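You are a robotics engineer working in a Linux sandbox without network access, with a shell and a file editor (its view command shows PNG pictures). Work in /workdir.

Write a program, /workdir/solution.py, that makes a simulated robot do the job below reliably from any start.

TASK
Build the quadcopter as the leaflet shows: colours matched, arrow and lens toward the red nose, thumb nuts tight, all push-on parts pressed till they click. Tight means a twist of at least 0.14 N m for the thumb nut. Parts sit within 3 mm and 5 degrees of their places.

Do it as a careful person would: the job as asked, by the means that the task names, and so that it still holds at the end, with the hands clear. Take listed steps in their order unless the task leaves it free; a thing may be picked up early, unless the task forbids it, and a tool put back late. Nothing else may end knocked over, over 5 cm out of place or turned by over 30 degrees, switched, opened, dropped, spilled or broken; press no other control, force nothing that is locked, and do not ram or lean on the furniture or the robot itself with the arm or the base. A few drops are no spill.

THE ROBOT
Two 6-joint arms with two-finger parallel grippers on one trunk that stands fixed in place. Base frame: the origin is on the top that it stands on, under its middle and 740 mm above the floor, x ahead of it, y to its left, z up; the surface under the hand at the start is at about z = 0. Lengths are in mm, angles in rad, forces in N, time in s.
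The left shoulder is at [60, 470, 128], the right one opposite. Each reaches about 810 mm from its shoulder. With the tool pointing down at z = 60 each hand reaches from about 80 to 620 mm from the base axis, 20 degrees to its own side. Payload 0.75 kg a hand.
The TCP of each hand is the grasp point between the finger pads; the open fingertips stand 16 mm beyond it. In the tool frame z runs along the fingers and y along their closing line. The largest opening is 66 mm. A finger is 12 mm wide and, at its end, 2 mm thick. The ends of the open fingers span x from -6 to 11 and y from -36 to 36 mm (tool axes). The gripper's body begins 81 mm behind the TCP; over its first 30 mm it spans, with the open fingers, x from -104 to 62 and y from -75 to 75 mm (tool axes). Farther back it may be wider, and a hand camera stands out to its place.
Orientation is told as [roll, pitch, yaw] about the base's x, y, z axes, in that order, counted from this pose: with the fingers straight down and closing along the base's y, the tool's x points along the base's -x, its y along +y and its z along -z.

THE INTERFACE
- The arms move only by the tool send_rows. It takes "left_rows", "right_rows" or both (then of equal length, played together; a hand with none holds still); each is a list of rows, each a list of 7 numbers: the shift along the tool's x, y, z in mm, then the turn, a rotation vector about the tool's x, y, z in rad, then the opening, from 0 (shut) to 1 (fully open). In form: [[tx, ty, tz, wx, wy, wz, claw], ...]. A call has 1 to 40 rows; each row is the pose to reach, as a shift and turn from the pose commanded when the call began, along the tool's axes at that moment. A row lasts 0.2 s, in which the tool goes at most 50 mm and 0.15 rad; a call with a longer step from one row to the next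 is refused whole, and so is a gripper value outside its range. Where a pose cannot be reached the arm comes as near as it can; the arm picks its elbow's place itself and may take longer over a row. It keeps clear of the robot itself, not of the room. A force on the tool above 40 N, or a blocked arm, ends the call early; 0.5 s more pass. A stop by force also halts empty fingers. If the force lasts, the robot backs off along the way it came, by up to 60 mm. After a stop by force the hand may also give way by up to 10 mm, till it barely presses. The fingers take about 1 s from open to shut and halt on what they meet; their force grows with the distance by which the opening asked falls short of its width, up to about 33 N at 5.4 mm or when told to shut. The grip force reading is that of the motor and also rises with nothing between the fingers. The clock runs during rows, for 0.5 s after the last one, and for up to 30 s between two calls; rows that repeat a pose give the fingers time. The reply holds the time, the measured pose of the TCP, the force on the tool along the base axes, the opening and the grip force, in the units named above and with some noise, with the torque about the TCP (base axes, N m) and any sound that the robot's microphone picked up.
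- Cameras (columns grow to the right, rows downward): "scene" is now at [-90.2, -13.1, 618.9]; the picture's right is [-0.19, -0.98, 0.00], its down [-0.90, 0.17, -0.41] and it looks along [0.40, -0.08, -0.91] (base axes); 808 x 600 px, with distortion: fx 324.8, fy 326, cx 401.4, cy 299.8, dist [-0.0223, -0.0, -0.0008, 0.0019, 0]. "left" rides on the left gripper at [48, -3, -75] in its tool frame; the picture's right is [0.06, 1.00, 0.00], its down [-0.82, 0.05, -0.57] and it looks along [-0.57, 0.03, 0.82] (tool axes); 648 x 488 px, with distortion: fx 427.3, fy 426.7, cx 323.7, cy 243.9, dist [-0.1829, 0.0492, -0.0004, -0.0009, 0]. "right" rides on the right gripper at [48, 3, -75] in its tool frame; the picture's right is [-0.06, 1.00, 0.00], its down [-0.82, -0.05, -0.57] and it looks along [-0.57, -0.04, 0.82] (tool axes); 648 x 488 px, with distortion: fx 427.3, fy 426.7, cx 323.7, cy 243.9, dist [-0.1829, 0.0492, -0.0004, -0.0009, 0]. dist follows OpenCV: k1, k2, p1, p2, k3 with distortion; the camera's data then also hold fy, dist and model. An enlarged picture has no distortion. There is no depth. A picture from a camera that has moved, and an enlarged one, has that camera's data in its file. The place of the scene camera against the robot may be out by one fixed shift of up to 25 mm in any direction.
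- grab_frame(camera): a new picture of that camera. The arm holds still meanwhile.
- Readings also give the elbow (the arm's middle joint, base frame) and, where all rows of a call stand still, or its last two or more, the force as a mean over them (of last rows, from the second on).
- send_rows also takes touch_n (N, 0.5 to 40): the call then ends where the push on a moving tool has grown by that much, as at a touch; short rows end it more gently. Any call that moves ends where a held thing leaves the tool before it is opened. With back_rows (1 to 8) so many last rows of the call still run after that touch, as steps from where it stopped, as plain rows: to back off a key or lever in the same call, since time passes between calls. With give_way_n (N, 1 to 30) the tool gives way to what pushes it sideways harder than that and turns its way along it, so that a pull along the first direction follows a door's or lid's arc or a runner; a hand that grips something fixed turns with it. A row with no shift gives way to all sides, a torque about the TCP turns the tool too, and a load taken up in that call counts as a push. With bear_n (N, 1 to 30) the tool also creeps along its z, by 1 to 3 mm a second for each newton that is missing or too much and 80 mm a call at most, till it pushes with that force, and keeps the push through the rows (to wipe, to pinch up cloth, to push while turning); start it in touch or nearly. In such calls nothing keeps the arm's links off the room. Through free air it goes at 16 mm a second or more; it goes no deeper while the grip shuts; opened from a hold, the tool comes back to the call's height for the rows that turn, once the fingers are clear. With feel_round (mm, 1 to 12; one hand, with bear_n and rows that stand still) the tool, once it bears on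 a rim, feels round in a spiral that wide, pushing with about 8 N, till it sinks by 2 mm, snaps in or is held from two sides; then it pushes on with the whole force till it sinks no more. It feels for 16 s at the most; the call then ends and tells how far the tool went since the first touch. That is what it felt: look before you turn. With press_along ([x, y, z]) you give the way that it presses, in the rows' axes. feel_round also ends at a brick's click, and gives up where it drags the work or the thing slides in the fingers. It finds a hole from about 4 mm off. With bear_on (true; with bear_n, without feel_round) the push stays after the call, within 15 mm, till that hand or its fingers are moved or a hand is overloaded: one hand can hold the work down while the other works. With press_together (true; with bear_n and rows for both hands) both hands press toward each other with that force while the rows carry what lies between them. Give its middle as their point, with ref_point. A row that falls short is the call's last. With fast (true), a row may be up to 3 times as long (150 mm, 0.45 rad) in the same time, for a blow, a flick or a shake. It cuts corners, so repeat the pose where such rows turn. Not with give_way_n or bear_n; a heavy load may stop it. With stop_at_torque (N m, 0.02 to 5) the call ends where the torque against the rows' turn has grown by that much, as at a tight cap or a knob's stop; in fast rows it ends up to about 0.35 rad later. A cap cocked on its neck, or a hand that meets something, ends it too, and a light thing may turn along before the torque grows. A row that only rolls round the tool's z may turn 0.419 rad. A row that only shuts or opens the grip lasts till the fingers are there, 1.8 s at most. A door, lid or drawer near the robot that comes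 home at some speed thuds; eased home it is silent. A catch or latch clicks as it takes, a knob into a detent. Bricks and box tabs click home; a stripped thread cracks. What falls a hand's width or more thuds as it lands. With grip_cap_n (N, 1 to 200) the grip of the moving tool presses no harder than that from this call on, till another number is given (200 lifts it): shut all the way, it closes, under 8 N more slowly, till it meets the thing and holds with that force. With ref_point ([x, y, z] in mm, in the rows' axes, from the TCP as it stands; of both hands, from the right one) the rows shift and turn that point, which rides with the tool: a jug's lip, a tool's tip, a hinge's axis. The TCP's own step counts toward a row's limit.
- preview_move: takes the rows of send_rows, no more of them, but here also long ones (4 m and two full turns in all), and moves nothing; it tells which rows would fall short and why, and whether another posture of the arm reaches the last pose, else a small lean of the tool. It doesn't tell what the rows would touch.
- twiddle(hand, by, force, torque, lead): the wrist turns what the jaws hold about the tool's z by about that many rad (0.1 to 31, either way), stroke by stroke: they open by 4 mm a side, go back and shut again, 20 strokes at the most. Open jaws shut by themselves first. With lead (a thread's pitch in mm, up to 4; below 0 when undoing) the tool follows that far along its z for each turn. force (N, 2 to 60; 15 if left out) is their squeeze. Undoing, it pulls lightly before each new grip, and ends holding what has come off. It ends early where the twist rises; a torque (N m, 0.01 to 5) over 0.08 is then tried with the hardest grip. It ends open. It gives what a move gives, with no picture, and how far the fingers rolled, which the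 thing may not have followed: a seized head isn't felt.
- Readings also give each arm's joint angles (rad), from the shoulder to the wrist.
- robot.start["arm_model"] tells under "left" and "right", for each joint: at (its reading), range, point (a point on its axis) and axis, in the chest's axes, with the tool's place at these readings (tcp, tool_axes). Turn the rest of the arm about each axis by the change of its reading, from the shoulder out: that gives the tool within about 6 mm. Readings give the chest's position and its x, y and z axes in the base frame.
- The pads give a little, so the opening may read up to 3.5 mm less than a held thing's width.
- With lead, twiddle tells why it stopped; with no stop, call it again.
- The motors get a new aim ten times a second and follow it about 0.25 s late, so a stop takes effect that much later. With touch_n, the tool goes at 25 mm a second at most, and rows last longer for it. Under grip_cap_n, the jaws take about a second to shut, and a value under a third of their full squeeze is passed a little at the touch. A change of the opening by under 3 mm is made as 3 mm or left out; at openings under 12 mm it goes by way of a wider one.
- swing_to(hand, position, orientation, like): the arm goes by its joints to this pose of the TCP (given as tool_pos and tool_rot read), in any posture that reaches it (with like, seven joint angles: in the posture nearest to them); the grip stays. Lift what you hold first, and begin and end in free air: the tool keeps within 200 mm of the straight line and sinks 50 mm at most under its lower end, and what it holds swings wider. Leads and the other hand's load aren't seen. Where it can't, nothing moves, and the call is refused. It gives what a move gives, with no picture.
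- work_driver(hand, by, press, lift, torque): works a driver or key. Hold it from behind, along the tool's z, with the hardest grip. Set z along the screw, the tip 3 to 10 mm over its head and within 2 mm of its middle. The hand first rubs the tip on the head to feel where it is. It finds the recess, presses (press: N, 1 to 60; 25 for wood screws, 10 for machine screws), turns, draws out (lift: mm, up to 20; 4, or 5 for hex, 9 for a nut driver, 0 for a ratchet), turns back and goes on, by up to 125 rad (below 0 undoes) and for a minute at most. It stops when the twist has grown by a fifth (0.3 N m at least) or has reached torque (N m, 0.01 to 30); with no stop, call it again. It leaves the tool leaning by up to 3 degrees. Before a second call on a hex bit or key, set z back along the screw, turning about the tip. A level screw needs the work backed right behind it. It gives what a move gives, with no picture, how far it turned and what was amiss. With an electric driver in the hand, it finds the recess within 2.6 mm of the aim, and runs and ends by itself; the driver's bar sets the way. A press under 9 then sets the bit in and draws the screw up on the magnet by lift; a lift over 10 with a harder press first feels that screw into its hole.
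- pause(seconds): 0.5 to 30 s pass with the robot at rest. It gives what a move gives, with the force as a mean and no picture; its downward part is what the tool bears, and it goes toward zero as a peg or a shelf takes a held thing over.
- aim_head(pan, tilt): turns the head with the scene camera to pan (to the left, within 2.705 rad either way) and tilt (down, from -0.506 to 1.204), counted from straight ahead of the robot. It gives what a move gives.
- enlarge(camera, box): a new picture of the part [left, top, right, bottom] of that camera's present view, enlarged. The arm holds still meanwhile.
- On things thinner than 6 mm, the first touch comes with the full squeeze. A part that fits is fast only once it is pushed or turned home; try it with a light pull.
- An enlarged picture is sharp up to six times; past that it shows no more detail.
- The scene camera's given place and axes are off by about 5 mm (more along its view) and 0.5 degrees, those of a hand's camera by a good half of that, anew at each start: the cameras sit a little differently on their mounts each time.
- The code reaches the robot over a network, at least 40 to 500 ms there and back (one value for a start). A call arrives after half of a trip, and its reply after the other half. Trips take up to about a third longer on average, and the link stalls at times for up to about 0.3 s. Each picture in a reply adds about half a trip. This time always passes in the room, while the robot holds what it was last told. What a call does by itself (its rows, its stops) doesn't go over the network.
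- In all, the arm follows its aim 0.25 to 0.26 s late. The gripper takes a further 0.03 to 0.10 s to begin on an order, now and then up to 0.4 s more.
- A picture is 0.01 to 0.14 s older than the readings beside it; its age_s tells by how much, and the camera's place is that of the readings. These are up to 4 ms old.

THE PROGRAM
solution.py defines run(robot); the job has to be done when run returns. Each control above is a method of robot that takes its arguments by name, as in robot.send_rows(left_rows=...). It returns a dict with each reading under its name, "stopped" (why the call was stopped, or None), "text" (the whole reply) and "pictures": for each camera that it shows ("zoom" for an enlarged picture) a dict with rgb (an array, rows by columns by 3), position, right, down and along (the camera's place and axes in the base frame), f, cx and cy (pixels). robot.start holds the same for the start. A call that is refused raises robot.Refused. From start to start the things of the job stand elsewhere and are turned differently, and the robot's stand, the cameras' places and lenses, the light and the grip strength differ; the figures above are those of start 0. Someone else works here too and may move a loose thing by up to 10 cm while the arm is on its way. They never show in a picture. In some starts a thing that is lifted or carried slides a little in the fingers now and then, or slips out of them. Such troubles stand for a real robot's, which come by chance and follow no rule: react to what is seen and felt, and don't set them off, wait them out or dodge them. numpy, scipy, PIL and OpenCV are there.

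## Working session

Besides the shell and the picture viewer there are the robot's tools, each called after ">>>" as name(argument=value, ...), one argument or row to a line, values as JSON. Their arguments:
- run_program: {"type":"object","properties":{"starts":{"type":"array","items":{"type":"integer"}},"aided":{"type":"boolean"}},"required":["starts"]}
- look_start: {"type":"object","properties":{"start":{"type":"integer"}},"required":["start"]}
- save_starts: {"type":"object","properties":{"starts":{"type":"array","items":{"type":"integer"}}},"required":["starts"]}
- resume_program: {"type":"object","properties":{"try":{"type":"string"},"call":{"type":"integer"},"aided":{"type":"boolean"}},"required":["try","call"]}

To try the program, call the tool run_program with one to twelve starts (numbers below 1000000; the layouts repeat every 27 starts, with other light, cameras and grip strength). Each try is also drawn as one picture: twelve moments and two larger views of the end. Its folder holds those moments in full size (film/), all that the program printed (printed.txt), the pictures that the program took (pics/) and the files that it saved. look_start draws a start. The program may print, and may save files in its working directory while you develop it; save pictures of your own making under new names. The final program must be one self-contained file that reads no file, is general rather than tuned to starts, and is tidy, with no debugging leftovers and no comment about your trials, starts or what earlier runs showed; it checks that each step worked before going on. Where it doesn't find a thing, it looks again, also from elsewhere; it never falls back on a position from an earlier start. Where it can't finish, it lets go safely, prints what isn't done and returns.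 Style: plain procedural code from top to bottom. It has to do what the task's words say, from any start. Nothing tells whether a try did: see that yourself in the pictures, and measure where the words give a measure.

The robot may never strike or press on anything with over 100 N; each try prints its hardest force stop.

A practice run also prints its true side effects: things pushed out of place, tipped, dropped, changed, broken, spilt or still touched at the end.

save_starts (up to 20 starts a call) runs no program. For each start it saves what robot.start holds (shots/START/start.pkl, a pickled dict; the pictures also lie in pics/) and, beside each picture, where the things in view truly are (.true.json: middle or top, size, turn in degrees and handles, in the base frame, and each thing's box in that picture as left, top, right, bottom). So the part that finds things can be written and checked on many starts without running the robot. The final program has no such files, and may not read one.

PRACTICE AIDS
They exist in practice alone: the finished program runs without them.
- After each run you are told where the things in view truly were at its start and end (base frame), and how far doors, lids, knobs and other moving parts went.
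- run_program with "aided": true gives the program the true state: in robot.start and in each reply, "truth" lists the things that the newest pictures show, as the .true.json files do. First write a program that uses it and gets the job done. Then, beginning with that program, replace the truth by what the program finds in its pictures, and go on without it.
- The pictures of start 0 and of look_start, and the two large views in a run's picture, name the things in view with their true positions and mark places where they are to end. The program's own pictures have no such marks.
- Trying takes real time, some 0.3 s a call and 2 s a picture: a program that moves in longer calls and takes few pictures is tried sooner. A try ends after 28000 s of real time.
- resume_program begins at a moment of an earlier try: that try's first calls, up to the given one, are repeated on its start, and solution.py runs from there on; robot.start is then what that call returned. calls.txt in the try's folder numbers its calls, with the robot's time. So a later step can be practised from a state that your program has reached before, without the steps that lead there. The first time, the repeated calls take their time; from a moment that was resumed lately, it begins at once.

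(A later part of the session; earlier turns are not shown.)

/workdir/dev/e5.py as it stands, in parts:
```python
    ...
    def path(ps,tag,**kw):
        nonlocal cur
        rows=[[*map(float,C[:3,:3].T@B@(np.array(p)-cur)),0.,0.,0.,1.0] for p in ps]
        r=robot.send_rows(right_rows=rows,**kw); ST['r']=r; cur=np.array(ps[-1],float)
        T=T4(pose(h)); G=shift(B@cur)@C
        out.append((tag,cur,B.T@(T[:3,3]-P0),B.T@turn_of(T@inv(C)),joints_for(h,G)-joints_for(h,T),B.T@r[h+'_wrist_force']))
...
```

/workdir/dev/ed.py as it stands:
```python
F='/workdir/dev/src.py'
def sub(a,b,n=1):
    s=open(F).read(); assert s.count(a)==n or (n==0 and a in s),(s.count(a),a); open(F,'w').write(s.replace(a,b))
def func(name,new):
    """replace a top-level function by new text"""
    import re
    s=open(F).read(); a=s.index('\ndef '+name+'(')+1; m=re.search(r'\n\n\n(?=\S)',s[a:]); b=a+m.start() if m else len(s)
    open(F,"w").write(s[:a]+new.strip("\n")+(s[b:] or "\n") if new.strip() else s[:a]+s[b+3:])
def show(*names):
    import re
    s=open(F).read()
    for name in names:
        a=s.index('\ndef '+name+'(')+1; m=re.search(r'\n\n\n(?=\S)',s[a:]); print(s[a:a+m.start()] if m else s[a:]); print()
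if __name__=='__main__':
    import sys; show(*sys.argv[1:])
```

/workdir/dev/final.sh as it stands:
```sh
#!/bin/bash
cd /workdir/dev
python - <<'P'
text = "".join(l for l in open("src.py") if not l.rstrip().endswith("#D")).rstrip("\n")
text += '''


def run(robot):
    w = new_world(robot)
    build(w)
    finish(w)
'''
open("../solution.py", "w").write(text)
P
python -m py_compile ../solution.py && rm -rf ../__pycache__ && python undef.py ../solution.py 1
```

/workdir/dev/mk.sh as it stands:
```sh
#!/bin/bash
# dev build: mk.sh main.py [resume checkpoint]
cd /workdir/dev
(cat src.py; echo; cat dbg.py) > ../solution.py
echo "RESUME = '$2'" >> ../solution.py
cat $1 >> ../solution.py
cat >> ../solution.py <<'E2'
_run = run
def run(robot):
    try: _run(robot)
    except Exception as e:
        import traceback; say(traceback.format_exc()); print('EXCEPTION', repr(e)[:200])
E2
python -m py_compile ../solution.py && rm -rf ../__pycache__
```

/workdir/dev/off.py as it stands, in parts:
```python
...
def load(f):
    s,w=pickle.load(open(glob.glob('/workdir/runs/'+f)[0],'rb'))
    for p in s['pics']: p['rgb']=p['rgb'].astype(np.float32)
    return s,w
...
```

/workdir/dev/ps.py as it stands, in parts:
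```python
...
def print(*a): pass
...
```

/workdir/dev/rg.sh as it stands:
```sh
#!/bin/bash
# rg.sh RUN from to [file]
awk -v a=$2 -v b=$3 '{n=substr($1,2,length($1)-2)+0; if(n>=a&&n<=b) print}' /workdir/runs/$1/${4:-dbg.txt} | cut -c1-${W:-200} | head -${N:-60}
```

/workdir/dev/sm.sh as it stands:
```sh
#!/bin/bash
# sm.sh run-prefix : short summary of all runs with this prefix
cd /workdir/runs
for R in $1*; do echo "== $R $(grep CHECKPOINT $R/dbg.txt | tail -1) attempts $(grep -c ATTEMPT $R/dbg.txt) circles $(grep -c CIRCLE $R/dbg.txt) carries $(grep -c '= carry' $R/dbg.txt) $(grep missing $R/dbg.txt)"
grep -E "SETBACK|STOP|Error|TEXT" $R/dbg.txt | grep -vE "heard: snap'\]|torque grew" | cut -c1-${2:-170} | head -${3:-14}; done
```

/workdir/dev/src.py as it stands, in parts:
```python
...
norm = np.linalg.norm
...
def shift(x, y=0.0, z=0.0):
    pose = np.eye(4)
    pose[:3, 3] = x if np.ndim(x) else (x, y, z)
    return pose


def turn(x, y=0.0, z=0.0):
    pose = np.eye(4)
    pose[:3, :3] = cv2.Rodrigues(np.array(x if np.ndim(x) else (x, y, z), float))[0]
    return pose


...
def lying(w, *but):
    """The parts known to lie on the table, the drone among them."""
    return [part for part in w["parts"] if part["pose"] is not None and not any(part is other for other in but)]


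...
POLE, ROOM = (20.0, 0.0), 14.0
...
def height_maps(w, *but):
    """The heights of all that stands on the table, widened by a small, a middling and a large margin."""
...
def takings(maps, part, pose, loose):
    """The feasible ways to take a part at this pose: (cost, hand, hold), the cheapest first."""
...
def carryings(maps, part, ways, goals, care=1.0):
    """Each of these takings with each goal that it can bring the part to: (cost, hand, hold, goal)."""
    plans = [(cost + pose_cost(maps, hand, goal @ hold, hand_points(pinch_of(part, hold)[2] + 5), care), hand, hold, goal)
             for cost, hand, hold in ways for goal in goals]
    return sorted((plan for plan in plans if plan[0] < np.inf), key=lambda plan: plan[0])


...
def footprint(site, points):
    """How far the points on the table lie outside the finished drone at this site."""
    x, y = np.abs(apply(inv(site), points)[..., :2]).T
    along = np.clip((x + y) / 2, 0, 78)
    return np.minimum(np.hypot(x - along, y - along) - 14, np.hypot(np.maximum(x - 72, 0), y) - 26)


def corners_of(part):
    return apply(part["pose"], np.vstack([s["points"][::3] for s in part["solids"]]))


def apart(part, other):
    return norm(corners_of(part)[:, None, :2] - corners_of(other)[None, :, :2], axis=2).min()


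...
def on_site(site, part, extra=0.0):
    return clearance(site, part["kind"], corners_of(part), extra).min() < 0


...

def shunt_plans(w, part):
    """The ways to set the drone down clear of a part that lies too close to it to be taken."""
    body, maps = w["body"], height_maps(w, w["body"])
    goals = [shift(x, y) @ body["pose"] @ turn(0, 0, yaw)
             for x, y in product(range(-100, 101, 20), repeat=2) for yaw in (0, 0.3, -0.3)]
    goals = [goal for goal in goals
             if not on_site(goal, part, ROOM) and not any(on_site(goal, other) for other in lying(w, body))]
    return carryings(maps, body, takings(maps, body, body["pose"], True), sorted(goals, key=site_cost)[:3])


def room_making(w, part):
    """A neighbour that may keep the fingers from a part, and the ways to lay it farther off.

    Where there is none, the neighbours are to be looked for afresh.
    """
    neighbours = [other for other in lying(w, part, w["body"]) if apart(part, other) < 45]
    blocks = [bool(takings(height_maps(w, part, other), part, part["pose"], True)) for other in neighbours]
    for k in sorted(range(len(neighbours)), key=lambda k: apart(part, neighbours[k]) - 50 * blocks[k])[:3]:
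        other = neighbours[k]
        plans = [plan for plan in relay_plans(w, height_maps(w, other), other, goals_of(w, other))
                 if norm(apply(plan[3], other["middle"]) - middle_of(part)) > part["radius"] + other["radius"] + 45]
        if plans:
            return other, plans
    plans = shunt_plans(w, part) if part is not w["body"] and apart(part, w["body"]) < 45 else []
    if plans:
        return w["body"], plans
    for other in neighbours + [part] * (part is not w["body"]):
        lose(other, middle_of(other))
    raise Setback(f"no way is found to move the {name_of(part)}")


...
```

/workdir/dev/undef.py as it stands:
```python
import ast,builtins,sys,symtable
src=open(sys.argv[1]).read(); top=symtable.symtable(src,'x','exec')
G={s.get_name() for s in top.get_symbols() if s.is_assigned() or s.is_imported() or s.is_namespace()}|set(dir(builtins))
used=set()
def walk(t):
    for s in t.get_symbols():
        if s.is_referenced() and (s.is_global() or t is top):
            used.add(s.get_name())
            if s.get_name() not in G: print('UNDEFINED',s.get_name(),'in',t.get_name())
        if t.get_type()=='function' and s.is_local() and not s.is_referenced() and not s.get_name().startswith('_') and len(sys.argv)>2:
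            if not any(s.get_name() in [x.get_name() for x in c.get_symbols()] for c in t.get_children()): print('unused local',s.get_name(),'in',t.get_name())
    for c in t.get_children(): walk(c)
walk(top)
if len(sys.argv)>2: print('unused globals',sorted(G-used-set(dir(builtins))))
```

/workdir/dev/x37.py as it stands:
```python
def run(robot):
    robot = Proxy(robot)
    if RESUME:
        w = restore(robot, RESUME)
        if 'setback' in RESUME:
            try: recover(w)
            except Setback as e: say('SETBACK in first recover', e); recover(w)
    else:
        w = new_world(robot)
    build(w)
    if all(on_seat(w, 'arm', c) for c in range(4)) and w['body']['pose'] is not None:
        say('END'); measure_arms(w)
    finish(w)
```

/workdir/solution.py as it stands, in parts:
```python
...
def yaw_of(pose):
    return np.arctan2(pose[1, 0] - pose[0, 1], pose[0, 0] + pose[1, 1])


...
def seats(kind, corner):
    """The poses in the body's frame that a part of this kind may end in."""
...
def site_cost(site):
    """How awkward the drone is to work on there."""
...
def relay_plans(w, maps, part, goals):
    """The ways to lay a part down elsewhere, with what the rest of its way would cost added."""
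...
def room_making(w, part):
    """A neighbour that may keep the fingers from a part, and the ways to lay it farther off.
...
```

View /workdir/runs/082_start157/film.png

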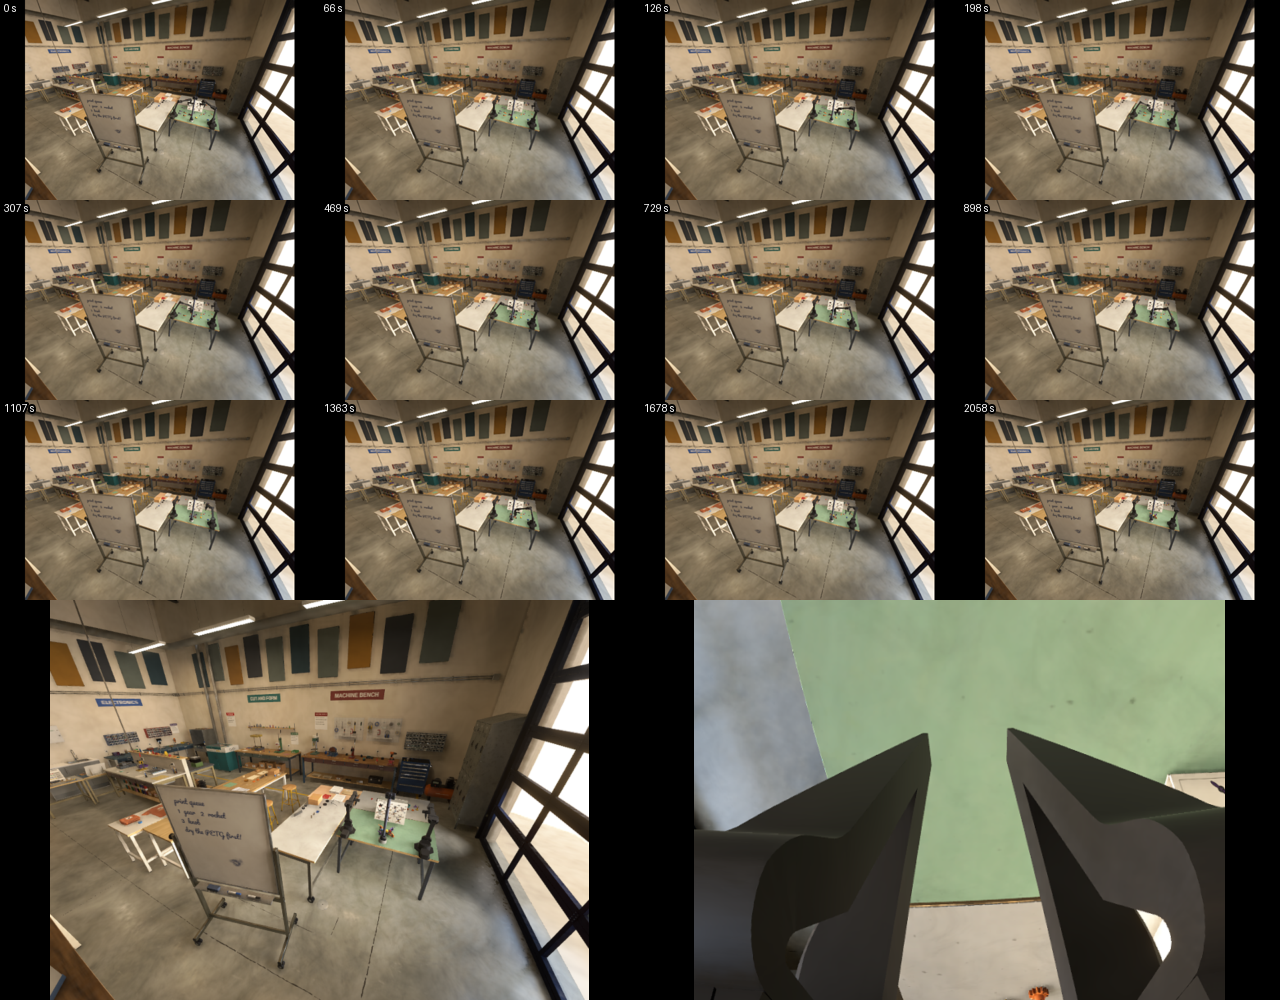

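View /tmp/m.png

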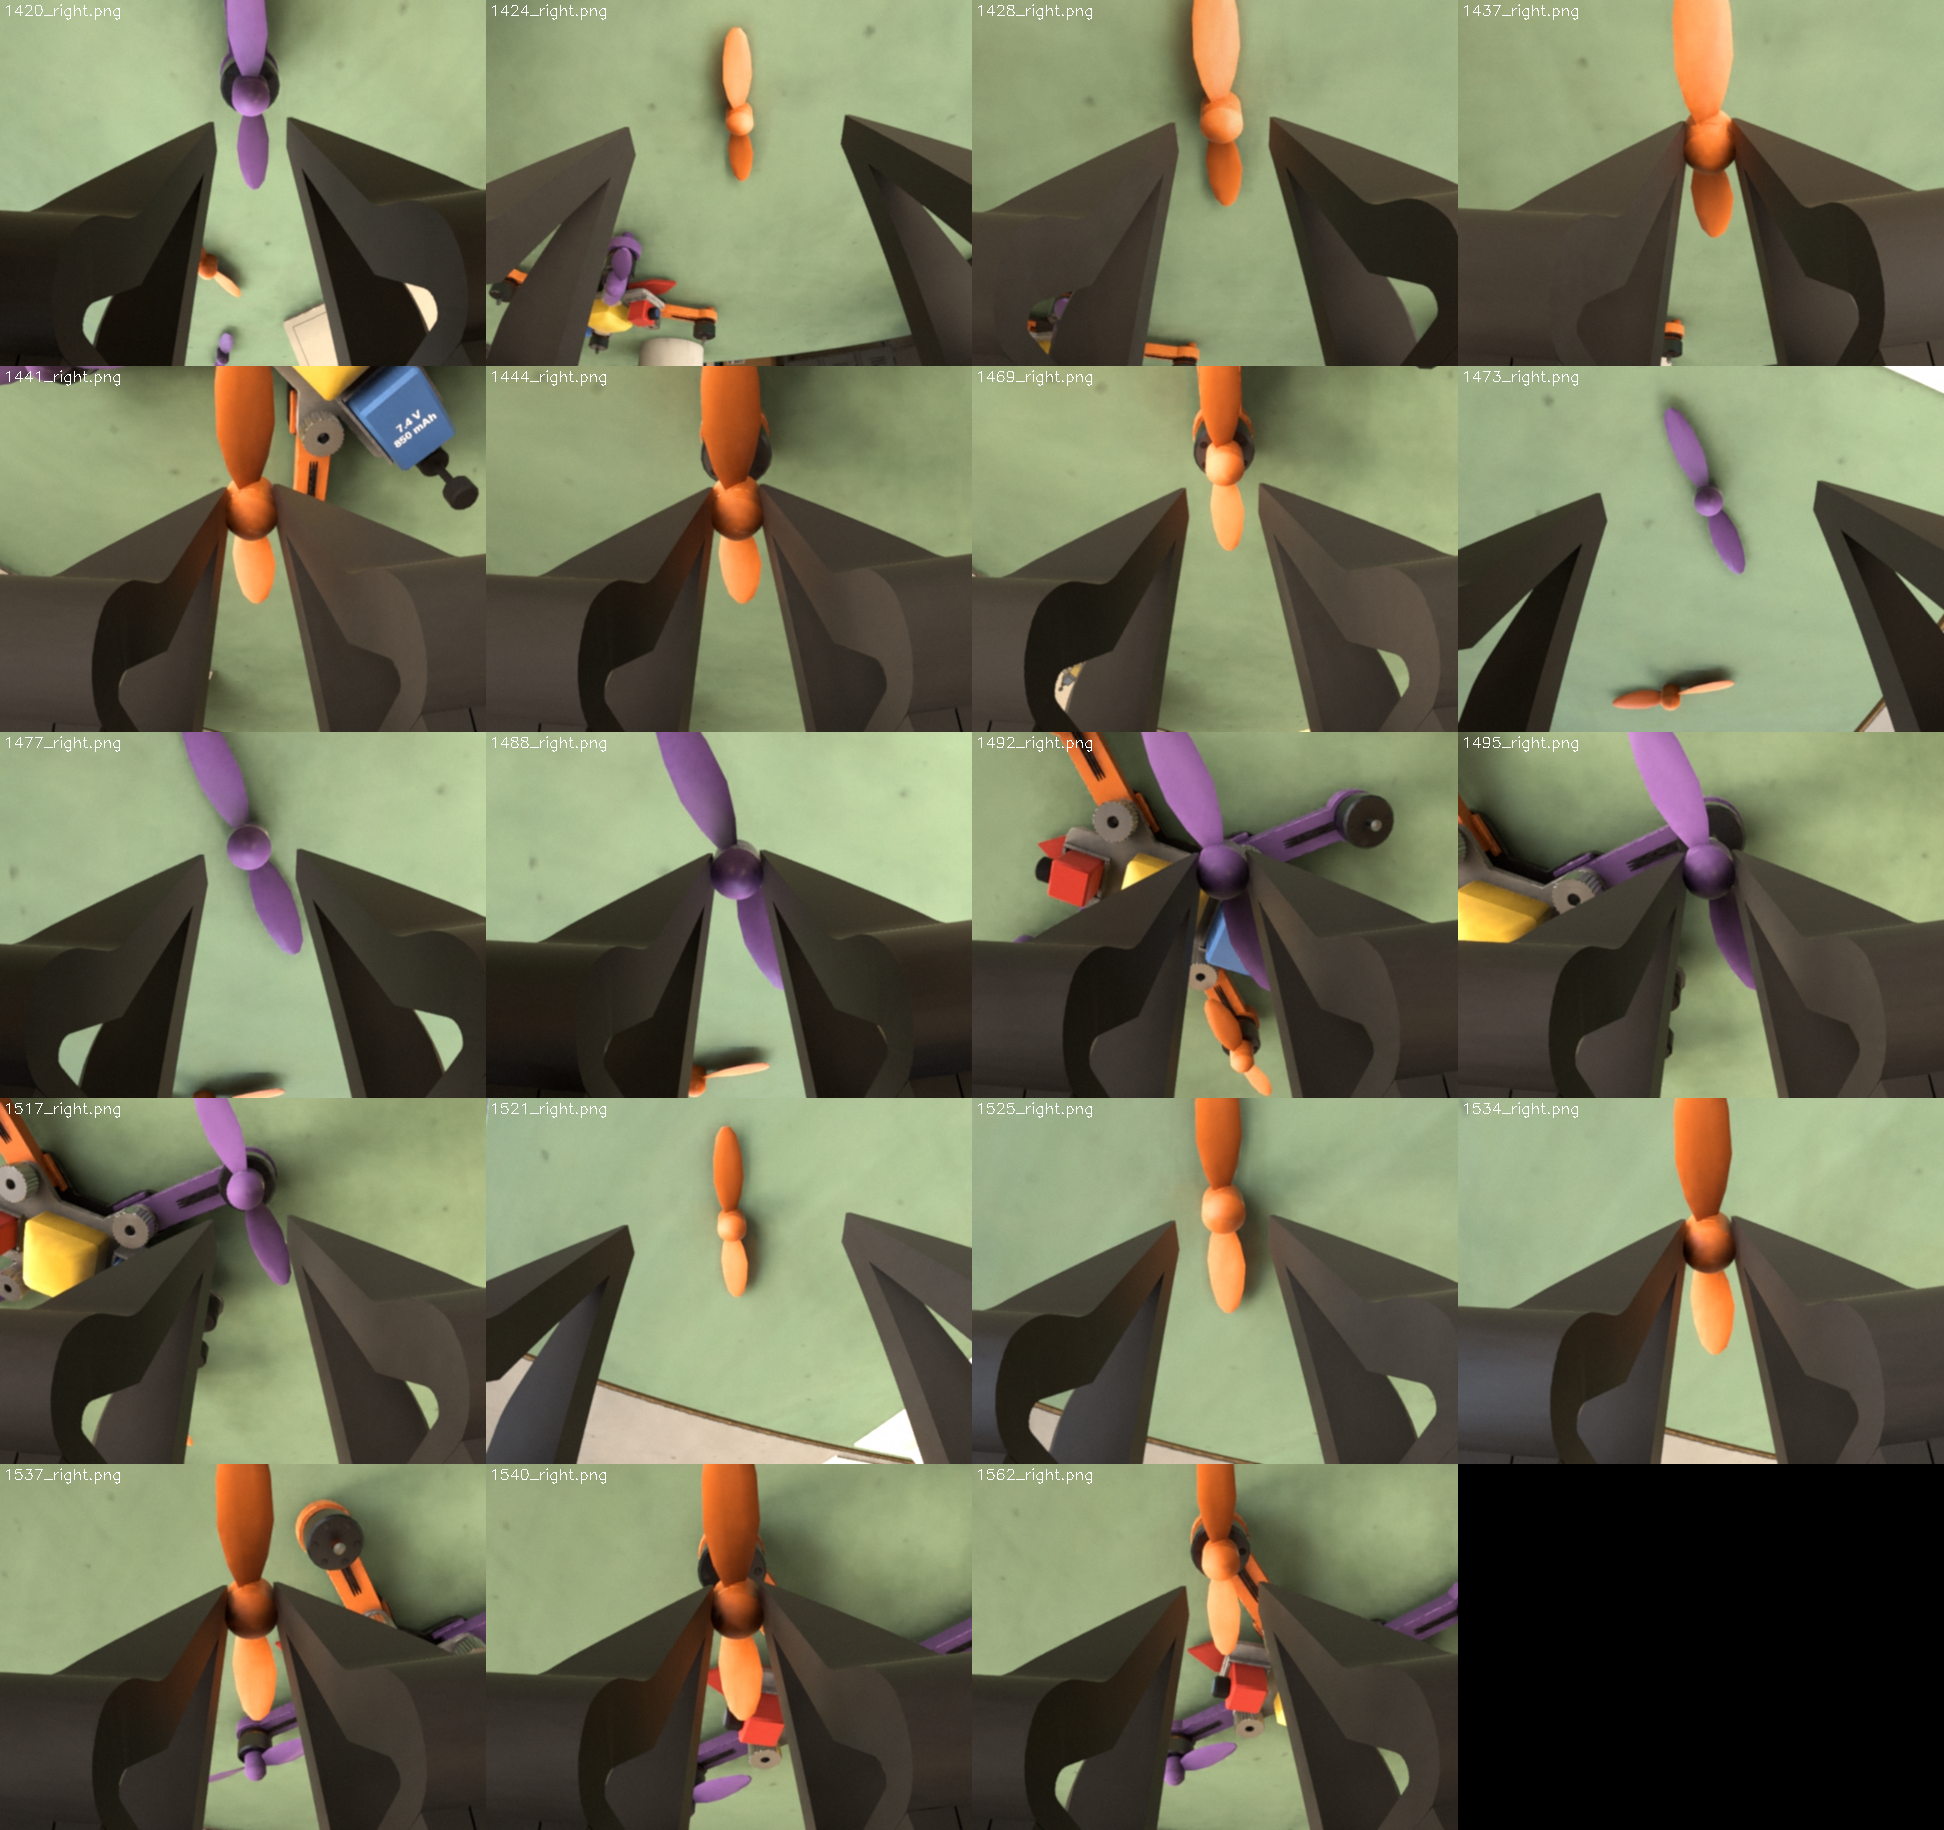

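```bash
cd /workdir/dev; cp src.py old/src082.py; python ed.py shunt_plans room_making carry; python - <<'E'
from ed import *
func('shunt_plans','''def shunt_plans(w, part):
    """The ways to set the drone down well clear of a part that lies too close to it to be taken."""
    body, maps, points = w["body"], height_maps(w, w["body"]), corners_of(part)
    room = max(footprint(body["pose"], points).min() + 30, 20 + ROOM)
    goals = [shift(x, y) @ body["pose"] @ turn(0, 0, yaw)
             for x, y in product(range(-100, 101, 20), repeat=2) for yaw in (0, 0.3, -0.3)]
    goals = [goal for goal in goals
             if footprint(goal, points).min() > room and not any(on_site(goal, other) for other in lying(w, body))]
    return carryings(maps, body, takings(maps, body, body["pose"], True), sorted(goals, key=site_cost)[:3])


def can_be_taken(w, part, *without):
    return bool(takings(height_maps(w, part, *without), part, part["pose"], True))
''')
sub('''    blocks = [bool(takings(height_maps(w, part, other), part, part["pose"], True)) for other in neighbours]
''','''    blocks = [can_be_taken(w, part, other) for other in neighbours]
''')
sub('''    plans = shunt_plans(w, part) if part is not w["body"] and apart(part, w["body"]) < 45 else []
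''','''    hindered = apart(part, w["body"]) < 45 or can_be_taken(w, part, w["body"]) and not can_be_taken(w, part)
    plans = shunt_plans(w, part) if hindered and part is not w["body"] else []
''')
E
diff old/src082.py src.py; ./mk.sh x37.py
```

```text
def shunt_plans(w, part):
    """The ways to set the drone down clear of a part that lies too close to it to be taken."""
    body, maps = w["body"], height_maps(w, w["body"])
    goals = [shift(x, y) @ body["pose"] @ turn(0, 0, yaw)
             for x, y in product(range(-100, 101, 20), repeat=2) for yaw in (0, 0.3, -0.3)]
    goals = [goal for goal in goals
             if not on_site(goal, part, ROOM) and not any(on_site(goal, other) for other in lying(w, body))]
    return carryings(maps, body, takings(maps, body, body["pose"], True), sorted(goals, key=site_cost)[:3])

def room_making(w, part):
    """A neighbour that may keep the fingers from a part, and the ways to lay it farther off.

    Where there is none, the neighbours are to be looked for afresh.
    """
    neighbours = [other for other in lying(w, part, w["body"]) if apart(part, other) < 45]
    blocks = [bool(takings(height_maps(w, part, other), part, part["pose"], True)) for other in neighbours]
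    for k in sorted(range(len(neighbours)), key=lambda k: apart(part, neighbours[k]) - 50 * blocks[k])[:3]:
        other = neighbours[k]
        plans = [plan for plan in relay_plans(w, height_maps(w, other), other, goals_of(w, other))
                 if norm(apply(plan[3], other["middle"]) - middle_of(part)) > part["radius"] + other["radius"] + 45]
        if plans:
            return other, plans
    plans = shunt_plans(w, part) if part is not w["body"] and apart(part, w["body"]) < 45 else []
    if plans:
        return w["body"], plans
    for other in neighbours + [part] * (part is not w["body"]):
        lose(other, middle_of(other))
    raise Setback(f"no way is found to move the {name_of(part)}")

def carry(w, part, plans):
    """Lays a part elsewhere on the table by the best of the plans; with none, it makes room around the part."""
    if not plans:
        part, plans = room_making(w, part)
    _, hand, hold, goal = plans[0]
    say('===== carry', name_of(part), round(plans[0][0], 1), hand, middle_of(part), goal[:2, 3], 'pinch x', apply(hold, TIP)[0], is_flatwise(hold))  #D
    pick(w, hand, part, hold)
    set_down(w, hand, part, goal)

1721,1722c1721,1723
<     """The ways to set the drone down clear of a part that lies too close to it to be taken."""
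<     body, maps = w["body"], height_maps(w, w["body"])
---
>     """The ways to set the drone down well clear of a part that lies too close to it to be taken."""
>     body, maps, points = w["body"], height_maps(w, w["body"]), corners_of(part)
>     room = max(footprint(body["pose"], points).min() + 30, 20 + ROOM)
1726c1727
<              if not on_site(goal, part, ROOM) and not any(on_site(goal, other) for other in lying(w, body))]
---
>              if footprint(goal, points).min() > room and not any(on_site(goal, other) for other in lying(w, body))]
1729a1731,1734
> def can_be_taken(w, part, *without):
>     return bool(takings(height_maps(w, part, *without), part, part["pose"], True))
> 
> 
1736c1741
<     blocks = [bool(takings(height_maps(w, part, other), part, part["pose"], True)) for other in neighbours]
---
>     blocks = [can_be_taken(w, part, other) for other in neighbours]
1743c1748,1749
<     plans = shunt_plans(w, part) if part is not w["body"] and apart(part, w["body"]) < 45 else []
---
>     hindered = apart(part, w["body"]) < 45 or can_be_taken(w, part, w["body"]) and not can_be_taken(w, part)
>     plans = shunt_plans(w, part) if hindered and part is not w["body"] else []
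```

>>> run_program(
  starts=[150],
)

```text
start 150: the program ran to its end; ended at 2362 s after 1579 calls; force stops 0; side effects: none; picture: runs/083_start150/film.png
truly, at the start (base frame, mm): drone body middle [131.0, -94.0, 15.0], turned -109.0 degrees; motor arm middle [202.0, 263.0, 19.0], turned 126.0 degrees; motor arm middle [220.0, 380.0, 19.0], turned 71.0 degrees; motor arm middle [293.0, 241.0, 19.0], turned 101.0 degrees; motor arm middle [295.0, 400.0, 19.0], turned 86.0 degrees; top deck middle [460.0, 355.0, 7.0], turned -168.0 degrees; flight controller middle [256.0, 51.0, 7.0], turned 178.0 degrees; canopy middle [415.0, -113.0, 12.0], turned -41.0 degrees; battery pack middle [184.0, 13.0, 13.0], turned 128.0 degrees; drone camera middle [268.0, -105.0, 11.0], turned 64.0 degrees; antenna middle [130.0, 59.0, 8.0], turned 102.0 degrees; propeller middle [402.0, 1.0, 9.0], turned -180.0 degrees; propeller middle [322.0, -500.0, 9.0], turned -165.0 degrees; propeller middle [337.0, 116.0, 9.0], turned 30.0 degrees; propeller middle [262.0, -442.0, 9.0], turned -163.0 degrees; thumb nut middle [296.0, -205.0, 7.0], turned -8.0 degrees
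truly, at the end (base frame, mm): drone body middle [227.0, 28.0, 15.0], turned -171.0 degrees; motor arm middle [183.0, -54.0, 22.0], turned -126.0 degrees; motor arm middle [295.0, -36.0, 22.0], turned -36.0 degrees; motor arm middle [277.0, 76.0, 22.0], turned 55.0 degrees; motor arm middle [165.0, 58.0, 22.0], turned 145.0 degrees; top deck middle [232.0, -7.0, 24.0], turned -171.0 degrees; canopy middle [229.0, 10.0, 33.0], turned 9.0 degrees; battery pack middle [237.0, -39.0, 34.0], turned -171.0 degrees; drone camera middle [221.0, 60.0, 32.0], turned -171.0 degrees; antenna middle [243.0, -74.0, 44.0], turned -99.0 degrees; propeller middle [294.0, 100.0, 45.0], turned -125.0 degrees; propeller middle [141.0, 75.0, 45.0], turned 146.0 degrees; propeller middle [166.0, -78.0, 45.0], turned -95.0 degrees; propeller middle [319.0, -53.0, 45.0], turned -36.0 degrees; thumb nut middle [202.0, -28.0, 27.0], turned -37.0 degrees; thumb nut middle [258.0, 50.0, 27.0], turned -39.0 degrees
arm: the antenna is not where it was
The quadcopter is built.
```

```bash
cd /workdir/dev; ./sm.sh 083 150 5; N=400 W=170 ./rg.sh 083_start150 1 1600 | grep -E "=====|SETBACK|ARMS|CHECKPOINT" | cut -c1-150 | tail -60
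```

```text
== 083_start150 [1573] CHECKPOINT propeller3 cpu 146 real 2332 attempts 19 circles 4 carries 7 [44] missing []
[109] SETBACK arm 0 the antenna is not where it was
[134] send_rows TEXT stopped in row 5 (left hand): the force on the tool changed by as much as was asked; the commanded pose now lies on the row's lin
[134]    STOP left [111.7, 216.9, 17.6] [-0.019, -0.024, 0.009] [-0.9, 3.5, -0.9] [1.384, -0.056, 0.0, 2.419, -0.03, 0.754, 1.414] rows 9
[222] send_rows TEXT stopped in row 8 (left hand): the force on the tool changed by as much as was asked; the commanded pose now lies on the row's lin
[222]    STOP left [362.0, 290.7, 39.7] [-0.141, -1.299, -1.585] [1.2, -0.1, -0.3] [-0.031, 0.51, 0.0, 2.166, 1.278, 1.415, -2.641] rows 9
[44] CHECKPOINT survey cpu 13 real 62
[44] ===== carry controller 0.0 left [254.88  49.47   6.63] [370. 200.] pinch x 0.0 False
[74] ===== carry battery 0.0 right [182.5   10.92  12.97] [ 230. -180.] pinch x 0.0 False
[102] ===== carry antenna 17.8 right [129.39  57.04   7.71] [ 132.96 -200.  ] pinch x 1.89 False
[109] SETBACK arm 0 the antenna is not where it was
[109] CHECKPOINT setback cpu 19 real 125
[111] ===== carry orange propeller 0.8 left [336.95 114.05   8.87] [110. 220.] pinch x 0.0 False
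[140] ===== carry body 0.0 right [129.51 -96.1   14.44] [218.  15.] pinch x 0.0 False
[168] ===== carry camera 3.5 left [ 266.44 -107.5    10.94] [385.4 120. ] pinch x 0.0 False
[197] ===== carry antenna 3.4 left [88.14 95.21  7.36] [370. 280.] pinch x 1.92 False
[228] ===== fetch purple arm 0 2.9 left lean 20.05 [295.32 397.79  18.92]
[282] CHECKPOINT arm0 cpu 30 real 279
[282] ===== fetch orange arm 1 3.7 left lean 0.0 [201.51 261.12  18.89]
[334] CHECKPOINT arm1 cpu 33 real 325
[334] ===== fetch purple arm 2 4.7 left lean 9.74 [220.31 377.95  18.87]
[382] CHECKPOINT arm2 cpu 35 real 370
[382] ===== fetch orange arm 3 2.9 left lean 20.05 [292.78 238.22  18.94]
[437] CHECKPOINT arm3 cpu 38 real 419
[437] ===== fetch deck None 0.0 left lean 0.0 [460.78 352.29   6.96]
[487] CHECKPOINT deckNone cpu 44 real 479
[487] ===== fetch nut 0 1.1 right lean 0.0 [ 394.41 -287.73    6.55]
[623] ARMS  0.5 (0.7)  1.4 (0.8) -0.4 (0.8)  2.0 (0.8) bare [ 0.54  0.56  0.13  0.04  0.01 -0.02]
[713] ARMS  0.7 (0.7)  0.3 (0.8) -2.8 (0.7)  0.2 (0.8) bare [0.36 0.54 0.14 0.03 0.   0.05]
[713] CHECKPOINT nut0 cpu 62 real 852
[713] ===== fetch nut 2 0.7 right lean 0.0 [ 487.64 -200.75    6.46]
[851] ARMS  0.7 (0.7)  0.4 (0.8)  0.7 (0.7)  0.3 (0.8) bare [0.31 0.32 0.13 0.03 0.02 0.01]
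[851] CHECKPOINT nut2 cpu 74 real 1113
[851] ===== fetch nut 1 0.7 right lean 0.0 [ 293.94 -207.9     6.47]
```

```bash
cd /workdir/dev; ls ../runs/083_start150/ | grep ck | tr '\n' ' '; sed -n '/^def checkpoint/,/^$/p' xlib.py dbg.py; cat mk.sh; head -20 t82.py
```

```text
ck0044_survey.pkl ck0109_setback.pkl ck0282_arm0.pkl ck0334_arm1.pkl ck0382_arm2.pkl ck0437_arm3.pkl ck0487_deckNone.pkl ck0713_nut0.pkl ck0851_nut2.pkl ck1001_nut1.pkl ck1147_nut3.pkl ck1192_controllerNone.pkl ck1241_canopyNone.pkl ck1283_batteryNone.pkl ck1331_cameraNone.pkl ck1378_antennaNone.pkl ck1428_propeller0.pkl ck1476_propeller1.pkl ck1523_propeller2.pkl ck1573_propeller3.pkl d0282_check.jpg d0334_check.jpg d0382_check.jpg d0437_check.jpg d0487_check.jpg d0619_check.jpg d0627_check.jpg d0688_check.jpg d0847_check.jpg d1001_check.jpg d1147_check.jpg d1192_check.jpg d1241_check.jpg d1283_check.jpg d1331_check.jpg d1378_check.jpg d1428_check.jpg d1476_check.jpg d1523_check.jpg d1573_check.jpg s1283_check.pkl def checkpoint(w, tag):
    say('CHECKPOINT', tag, 'cpu', round(time.process_time()), 'real', round(time.time() - DBG['t0']))
    pickle.dump((DBG['calls'], {k: ({a: b for a, b in v.items() if a not in ('pictures', 'truth')} if k == 'reply' else v) for k, v in w.items() if k not in ('robot', 'lens')}), open(f"ck{DBG['calls']:04d}_{tag}.pkl", 'wb'))
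def restore(robot, path):
    DBG['calls'], w = pickle.load(open(path, 'rb')); w['robot'] = robot
    for p in w['parts']: p.setdefault('squarings', 0)
    w['lens'] = {h: picture(robot.r.grab_frame(camera=h)['pictures'][h]) for h in HANDS}; DBG['calls'] += 2
    return w
def deg(step): return np.r_[step[:3], np.degrees(step[3:])]
def dump(w, shot, tag):
    s = dict(shot, pics=[dict(p, rgb=p['rgb'].astype(np.uint8)) for p in shot['pics']])
    pickle.dump((s, {k: v for k, v in w.items() if k not in ('robot', 'lens', 'reply')}), open(f"s{DBG['calls']:04d}_{tag}.pkl", 'wb'))
def truth_near(p, kind, r=70):
    names = dict(arm='motor arm', nut='thumb nut', camera='drone camera', deck='top deck', controller='flight controller', battery='battery pack')
    return [(t['centre'], 'tilt', t.get('tilt')) for t in DBG.get('truth', []) if t['name'] == names.get(kind, kind) and norm(np.array(t['centre'])[:2] - p[:2]) < r]
#!/bin/bash
# dev build: mk.sh main.py [resume checkpoint]
cd /workdir/dev
(cat src.py; echo; cat dbg.py) > ../solution.py
echo "RESUME = '$2'" >> ../solution.py
cat $1 >> ../solution.py
cat >> ../solution.py <<'E2'
_run = run
def run(robot):
    try: _run(robot)
    except Exception as e:
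        import traceback; say(traceback.format_exc()); print('EXCEPTION', repr(e)[:200])
E2
python -m py_compile ../solution.py && rm -rf ../__pycache__
import numpy as np
D={121:((238,-40,9),(233,-6),(236,-23),(228,26),(243,-73),(223,61),[(171,-113),(325,-87),(298,66)]),
122:((210,36,-178),(212,1),(211,18),(213,-32),(210,69),(214,-67),[(138,-63),(130,92),(286,100),(289,-58)]),
123:((220,20,-174),(223,-15),(221,2),(226,-47),(216,52),(230,-82),[(151,-81),(136,73),(289,91),(305,-68)]),
124:((247,-23,86),(211,-20),(229,-22),(179,-18),(279,-25),(144,-16),[(311,53),(305,-103),(146,-92)]),
125:((258,-26,96),(224,-30),(241,-28),(191,-34),(291,-22),(156,-38),[(154,39),(171,-111),(329,-94),(308,60)]),
127:((251,-7,89),(216,-6),(233,-6),(184,-5),(284,-7),(149,-5),[(313,-84),(313,70),(159,73),(154,-81)]),
128:((247,15,110),(215,4),(231,9),(184,-7),(279,26),(151,-19),[(131,55),(276,109),(331,-37),(183,-89)]),
129:((232,-49,-9),(237,-15),(234,-32),(242,18),(226,-82),(248,52),[(145,-97),(172,59),(322,33),(298,-121)]),
130:((218,-40,8),(213,-5),(216,-23),(208,27),(223,-73),(203,61),[(150,-112),(304,-87),(278,67),(129,45)]),
131:((220,-20,0),(221,15),(221,-3),(221,47),(220,-53),(221,82),[(298,73),(144,76),(142,-80),(299,-80)]),
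132:((203,17,179),(203,-18),(203,-1),(202,-51),(204,50),(201,-86),[(125,-77),(127,78),(281,78),(280,-78)])}
for s,(b,*m,props) in D.items():
    a=np.radians(b[2]-90); u=np.array([np.cos(a),np.sin(a)]); R=np.array([u,[-u[1],u[0]]])
    o=np.mean([np.array(b[:2])-17.3*u,np.array(m[0])+17.6*u,m[1]],0)
    P=(np.array(props)-o)@R.T
    print(s,np.round(np.linalg.norm(P-np.sign(P)*77.78,axis=1),1))
```

```bash
cd /workdir/dev; ./final.sh | grep -v "unused local"; cp ../solution.py /tmp/newsol.py; cp old/final082.py /tmp/oldsol.py; cat > t90.py <<'E'
import sys,pickle,copy,time,numpy as np
sys.path.insert(0,'/tmp'); sys.dont_write_bytecode=True
S=__import__(sys.argv[1])
_,w0=pickle.load(open('/workdir/runs/083_start150/ck1331_cameraNone.pkl','rb'))
print('body',w0['body']['pose'][:2,3],np.degrees(S.yaw_of(w0['body']['pose'])))
for x,y,yaw in [(92,25,62),(92,25,242),(95,0,90),(95,0,270),(105,0,0),(105,0,180),(85,-45,60),(85,-45,240),(85,50,130),(85,50,310),(110,30,20),(110,-20,160)]:
    w=copy.deepcopy(w0); a=next(p for p in w['parts'] if p['kind']=='antenna')
    a['rest']=a['rests'][1]; a['pose']=S.shift(x,y)@S.turn(0,0,np.radians(yaw))@a['rest']; a['failed']=[]
    t=time.time(); log=[]
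    for k in range(4):
        goals=[w['body']['pose']@s for s in S.seats('antenna',None)]
        if S.relay_plans(w,S.height_maps(w,a),a,goals): log.append('TAKE'); break
        try: part,plans=S.room_making(w,a)
        except S.Setback as e: log.append('none'); break
        log.append((part['kind'],np.round(plans[0][3][:2,3]-part['pose'][:2,3]).tolist(),round(float(S.site_cost(plans[0][3])),1))); part['pose']=plans[0][3]
    print((x,y,yaw),log,round(time.time()-t))
E
(timeout 500 python t90.py oldsol > /tmp/o.txt 2>&1 &) ; timeout 500 python t90.py newsol; sleep 5; cat /tmp/o.txt
```

```text
unused globals ['run']
body [227.28171063   8.11724069] 95.8067521964345
(92, 25, 62) ['TAKE'] 1
(92, 25, 242) [('body', [20.0, -20.0], 8.3), 'none'] 0
(95, 0, 90) ['none'] 0
(95, 0, 270) ['none'] 0
(105, 0, 0) ['TAKE'] 1
(105, 0, 180) [('body', [40.0, 80.0], 17.0), 'TAKE'] 1
(85, -45, 60) ['none'] 0
(85, -45, 240) ['TAKE'] 2
(85, 50, 130) ['TAKE'] 1
(85, 50, 310) ['TAKE'] 1
(110, 30, 20) ['TAKE'] 0
(110, -20, 160) ['TAKE'] 0
body [227.28171063   8.11724069] 95.8067521964345
(92, 25, 62) ['TAKE'] 1
(92, 25, 242) [('body', [0.0, 0.0], 6.4), ('body', [0.0, 0.0], 6.4), ('body', [0.0, 0.0], 6.4), ('body', [0.0, 0.0], 6.4)] 1
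(95, 0, 90) ['none'] 0
(95, 0, 270) ['none'] 0
(105, 0, 0) ['TAKE'] 1
(105, 0, 180) ['none'] 0
(85, -45, 60) ['none'] 0
(85, -45, 240) ['TAKE'] 2
(85, 50, 130) ['TAKE'] 1
(85, 50, 310) ['TAKE'] 1
(110, 30, 20) ['TAKE'] 0
(110, -20, 160) ['TAKE'] 0
```

```bash
cd /workdir/dev; python ed.py is_upright is_endwise is_flatwise pinch_of turning_holds squared fit_grip gripping pick let_go overlook; grep -n "is_flatwise\|FLATWISE" src.py
```

```text
def is_upright(pose):
    return pose[2, 2] > 0.9

def is_endwise(part, hold):
    """Whether the hold pinches the part by its ends or, an arm, by its motor."""
    return part["kind"] in ENDWISE and (abs(hold[0, 1]) > 0.8 or apply(hold, TIP)[0] > MOTOR_REACH - 15)

def is_flatwise(hold):
    return abs(hold[2, 1]) > 0.8

def pinch_of(part, hold):
    """Where this hold pinches the part (x, z), and how wide the part is there."""
    return (FLATWISE if is_flatwise(hold) else ENDWISE if is_endwise(part, hold) else GRIPS)[part["kind"]][:3]

def turning_holds(part, pose, loose):
    """The ways to take a tipped part, leaning so that the opposite lean turns it toward upright; loose ones needn't."""
    down, found = -pose[2, :3], []
    cants = (0, 0.14, -0.14, 0.28, -0.28) if loose and part["kind"] not in ("camera", "propeller") else (0,)
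    for pinches, axis in zip((ENDWISE, SIDEWAYS, FLATWISE), np.eye(3)):
        if part["kind"] not in pinches or abs(down @ axis) > 0.3:
            continue
        x, z, width = pinches[part["kind"]]
        plumb = np.eye(4)
        plumb[:3, :3] = np.c_[unit(np.cross(axis, down)), axis, unit(down - axis * (down @ axis))]
        for lean, side, yaw, cant in product((0.79, 0.92, 0.66, 0.3, 0.02), (1, -1), (0, PI), cants):
            hold = shift(x, 0, z) @ turn(0, 0, cant) @ plumb @ turn(0, side * lean, 0) @ turn(0, 0, yaw) @ shift(2 * UP - TIP)
            if part["kind"] == "arm" and depth_in(part["solids"], apply(hold, finger_points(width + 8))) > -1.5:
                continue
            if lean > 0.6 and hold[2, 2] < down[2] - 0.15:
                found.append((abs(lean - 0.79) + 10 * abs(cant) + 0.5 * (hold[:3, 0] @ down > 0), hold))
            elif loose and (lean > 0.1 or side > 0):
                found.append((1 + 2 * lean + 10 * abs(cant) + 2 * is_flatwise(hold), hold))
    return found

def squared(part, grip):
    """The grip as the flat fingers allow it: the gripped faces parallel to them and midway between them."""
    x, z, _ = pinch_of(part, inv(grip))
    across = grip[:3, :3] @ part["across"]
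    pinch = apply(grip, (x, 0, z))
    return shift(pinch * (1, 0, 1)) @ turn(np.cross(across, (0, 1, 0))) @ shift(-pinch) @ grip

def fit_grip(w, shot, part, least):
    """Measures how the held part sits in the fingers, also if it has slid or tipped there.

    Against a poor background the grip is left as it was, so long as it shows with the least quality asked.
    """
    others, results = in_the_way(w, shot, part, shot["tool"]), []
    swivel = 0.08 if part["kind"] == "propeller" or is_endwise(part, inv(part["grip"])) else 0.005
    for slide, tip, reaches in [(0, 0, (4, 4, 3)), *product((0, 5, 10), (0, 0.2, -0.2, 0.5, -0.5), [(20, 10, 5, 8, 4)])]:
        spread = [4 if slide or tip else 2, 0.3, 4, swivel if abs(part["grip"][2, 2]) < 0.85 else 0.005, 0.12, swivel]
        pose = shot["tool"] @ shift(TIP) @ turn(0, tip, 0) @ shift(slide * UP - TIP) @ squared(part, part["grip"])
        found = fit(shot["pics"][:1], shot["camera"], part["solids"], pose, spread, others, reaches[:-2], shot["tool"])[0]
        found, quality, count, _ = fit(shot["pics"], shot["camera"], part["solids"], found, spread, others, reaches[-2:],
                                       shot["tool"], pose)
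        grip = inv(shot["tool"]) @ found
        change = gap(part["grip"] @ shift(part["middle"]), grip @ shift(part["middle"]))
        unlikely = max(norm(change[:3]) + 25 * norm(change[3:]) - 3, 0)
        results.append((quality * min(1, count / 20) / (1 + 0.025 * unlikely), grip))
        unmoved = max(merit for merit, _ in results[:2])
        if len(results) == 2 and unmoved > 0.45:
            break
    merit, grip = max(results, key=lambda result: result[0])
    say('grip', name_of(part), 'q', merit, len(results), 'change', deg(gap(part["grip"], grip)), 'open', w["reply"][shot["hand"] + "_opening"])  #D
    if len(results) > 2 or norm(gap(part["grip"], grip)[:3]) > 2: dump(w, shot, 'grip')  #D
    if merit > 0.3:
        part["grip"] = grip
    elif unmoved < least:
        raise Setback(f"the {name_of(part)} is not made out in the fingers")

def gripping(w, hand, width):
    return -4.5 < w["reply"][hand + "_opening"] - width < 2.5

def pick(w, hand, part, hold):
    """Takes a part and lifts it."""
    make_room_for(w, hand)
    part["failed"].append((hand, hold))
    if len(part["failed"]) > 2:
        expect_tipping(w, part)
    travel(w, hand, overlook(w, hand, part, part["pose"] @ hold), FULL_OPENING)
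    shot = look_at(w, hand, part)
    dbg_pic(shot, 'look1', [(part["solids"], part["pose"])])  #D
    confirm(w, shot, part)
    for other in lying(w, part):
        if norm(middle_of(other) - middle_of(part)) < 130 and in_view(shot, middle_of(other)):
            observe(w, shot, other, 0 if other is w["body"] else 10)
    plain = is_upright(part["pose"]) and not is_endwise(part, hold)
    clear = 8 + min(16 - apply(inv(hold), part["solids"][0]["points"])[:, 2].min(), 22) if plain else 25
    move_to(w, hand, part["pose"] @ hold @ shift(0, 0, -clear - 14), clear_opening(part, hold))
    move_to(w, hand, part["pose"] @ hold @ shift(0, 0, -clear))
    shot = look_at(w, hand, part)
    dbg_pic(shot, 'look2', [(part["solids"], part["pose"])])  #D
    if not is_upright(part["pose"]): dump(w, shot, 'tipped2')  #D
    if not observe(w, shot, part, least=0.35 if is_upright(part["pose"]) else 0.25):
        confirm(w, shot, part)
    steer(w, hand, TIP, part["pose"] @ hold, 0.9, 5)
    set_jaws(w, hand, 0)
    say('closed', w["reply"][hand + "_opening"], w["reply"][hand + "_grasp_force"], deg(gap(true_tool(w, hand), part["pose"] @ hold)))  #D
    if not gripping(w, hand, pinch_of(part, hold)[2]):
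        set_jaws(w, hand, clear_opening(part, hold))
        if not is_upright(part["pose"]):
            lose(part, middle_of(part))
        raise Setback(f"the fingers missed the {name_of(part)}")
    tool = true_tool(w, hand)
    part["across"] = np.round(hold[:3, 1]) if is_flatwise(hold) else level(hold[:3, 1])
    part["grip"] = squared(part, inv(tool) @ part["pose"])
    part.update(pose=None, place="hand")
    w["held"][hand] = part
    if at_its_seat(w, hand) and is_caught(w, hand):
        part["fast"] = part["kind"] not in (*LAID_ON, "nut")
        count_as_on(w, hand)
        raise Setback(f"the {name_of(part)} holds on to the drone")
    move_to(w, hand, within_reach(hand, shift(0, 0, 45) @ tool))
    shot = take_shot(w, hand, apply(true_tool(w, hand) @ part["grip"], part["middle"]), part["radius"] + 8)
    dbg_pic(shot, 'held', [(part["solids"], shot["tool"] @ part["grip"])])  #D
    fit_grip(w, shot, part, 0.15)

def let_go(w, hand, rise):
    """Opens the fingers a little and draws them back."""
    w["held"][hand] = None
    if w["claw"][hand] == 0:
        set_jaws(w, hand, w["reply"][hand + "_opening"] + 8)
    tool = true_tool(w, hand)
    sink(w, hand, TIP, -25 * tool[:3, 2], 5)
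    move_to(w, hand, within_reach(hand, tool @ shift(0, 0, -rise)))

def overlook(w, hand, part, tool):
    """A pose drawn back from the tool's at a part, and aside where there is room, so that the camera sees all of it."""
    view = (tool @ w["mount"][hand])[:3, 2]
    too_flat = max(np.arccos(-view[2]) - 1.0, 0)
    steeper = tool @ shift(TIP) @ turn(0, too_flat, 0) @ shift(-TIP)
    back = attainable(hand, within_reach(hand, steeper @ shift(0, 0, -75)), tool, 0.1)
    aside = within_reach(hand, shift(min(0.6 * part["radius"], 50) * level(tool[:3, 0])) @ back, 590)
    return aside if pose_cost(height_maps(w), hand, aside, hand_points(FULL_OPENING)) < 4 else back

1163:FLATWISE = dict(arm=(17.8, 4.5, 9.05))
1247:def is_flatwise(hold):
1253:    return (FLATWISE if is_flatwise(hold) else ENDWISE if is_endwise(part, hold) else GRIPS)[part["kind"]][:3]
1260:    for pinches, axis in zip((ENDWISE, SIDEWAYS, FLATWISE), np.eye(3)):
1273:                found.append((1 + 2 * lean + 10 * abs(cant) + 2 * is_flatwise(hold), hold))
1677:    part["across"] = np.round(hold[:3, 1]) if is_flatwise(hold) else level(hold[:3, 1])
1762:    say('===== carry', name_of(part), round(plans[0][0], 1), hand, middle_of(part), goal[:2, 3], 'pinch x', apply(hold, TIP)[0], is_flatwise(hold))  #D
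```

```bash
cd /workdir/dev; sed 's/^FLATWISE = dict(arm=(17.8, 4.5, 9.05))/FLATWISE = dict(arm=(17.8, 4.5, 9.05), antenna=(0, 23, 46))/' /tmp/newsol.py > /tmp/new2.py; cat > t91.py <<'E'
import sys,pickle,copy,time,numpy as np
sys.path.insert(0,'/tmp'); sys.dont_write_bytecode=True
S=__import__(sys.argv[1])
_,w=pickle.load(open('/workdir/runs/083_start150/ck0044_survey.pkl','rb'))
maps=S.height_maps(w,*w['parts'])
rng=np.random.default_rng(0); done=set()
for p in w['parts']:
    if p['kind'] in done or (len(sys.argv)>2 and p['kind'] not in sys.argv[2:]): continue
    done.add(p['kind']); rest=p['rests'][1] if p['kind']=='antenna' else p['rests'][0]; p['failed']=[]; p['rest']=rest
    out=[]
    for lo,hi in ((56,70),(70,85),(85,100),(100,130)):
        n=bad=0
        while n<25:
            r=rng.uniform(56,220); a=rng.uniform(-1.5,1.5)
            p['pose']=S.shift(20+r*np.cos(a),r*np.sin(a))@S.turn(0,0,rng.uniform(0,6.28))@rest
            d=np.linalg.norm(S.corners_of(p)[:,:2]-(20,0),axis=1).min()
            if not lo<d<hi: continue
            n+=1; bad+=not S.takings(maps,p,p['pose'],True)
        out.append(bad*4)
    print(p['kind'],out,flush=True)
E
(timeout 500 python t91.py new2 antenna > /tmp/o.txt 2>&1; timeout 200 python t90.py new2 >> /tmp/o.txt 2>&1 ) & timeout 500 python t91.py newsol; wait; cat /tmp/o.txt
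```

```text
body [8, 0, 0, 0]
arm [0, 0, 0, 0]
deck [0, 0, 0, 0]
nut [0, 0, 0, 0]
controller [0, 0, 0, 0]
canopy [0, 0, 0, 0]
battery [32, 0, 0, 0]
camera [28, 0, 0, 0]
antenna [48, 24, 0, 0]
propeller [16, 0, 0, 0]
antenna [16, 0, 0, 0]
body [227.28171063   8.11724069] 95.8067521964345
(92, 25, 62) ['TAKE'] 1
(92, 25, 242) [('body', [20.0, -20.0], 8.3), 'none'] 1
(95, 0, 90) ['TAKE'] 0
(95, 0, 270) ['TAKE'] 0
(105, 0, 0) ['TAKE'] 1
(105, 0, 180) [('body', [40.0, 80.0], 17.0), 'TAKE'] 1
(85, -45, 60) ['TAKE'] 1
(85, -45, 240) ['TAKE'] 2
(85, 50, 130) ['TAKE'] 1
(85, 50, 310) ['TAKE'] 2
(110, 30, 20) ['TAKE'] 0
(110, -20, 160) ['TAKE'] 0
```

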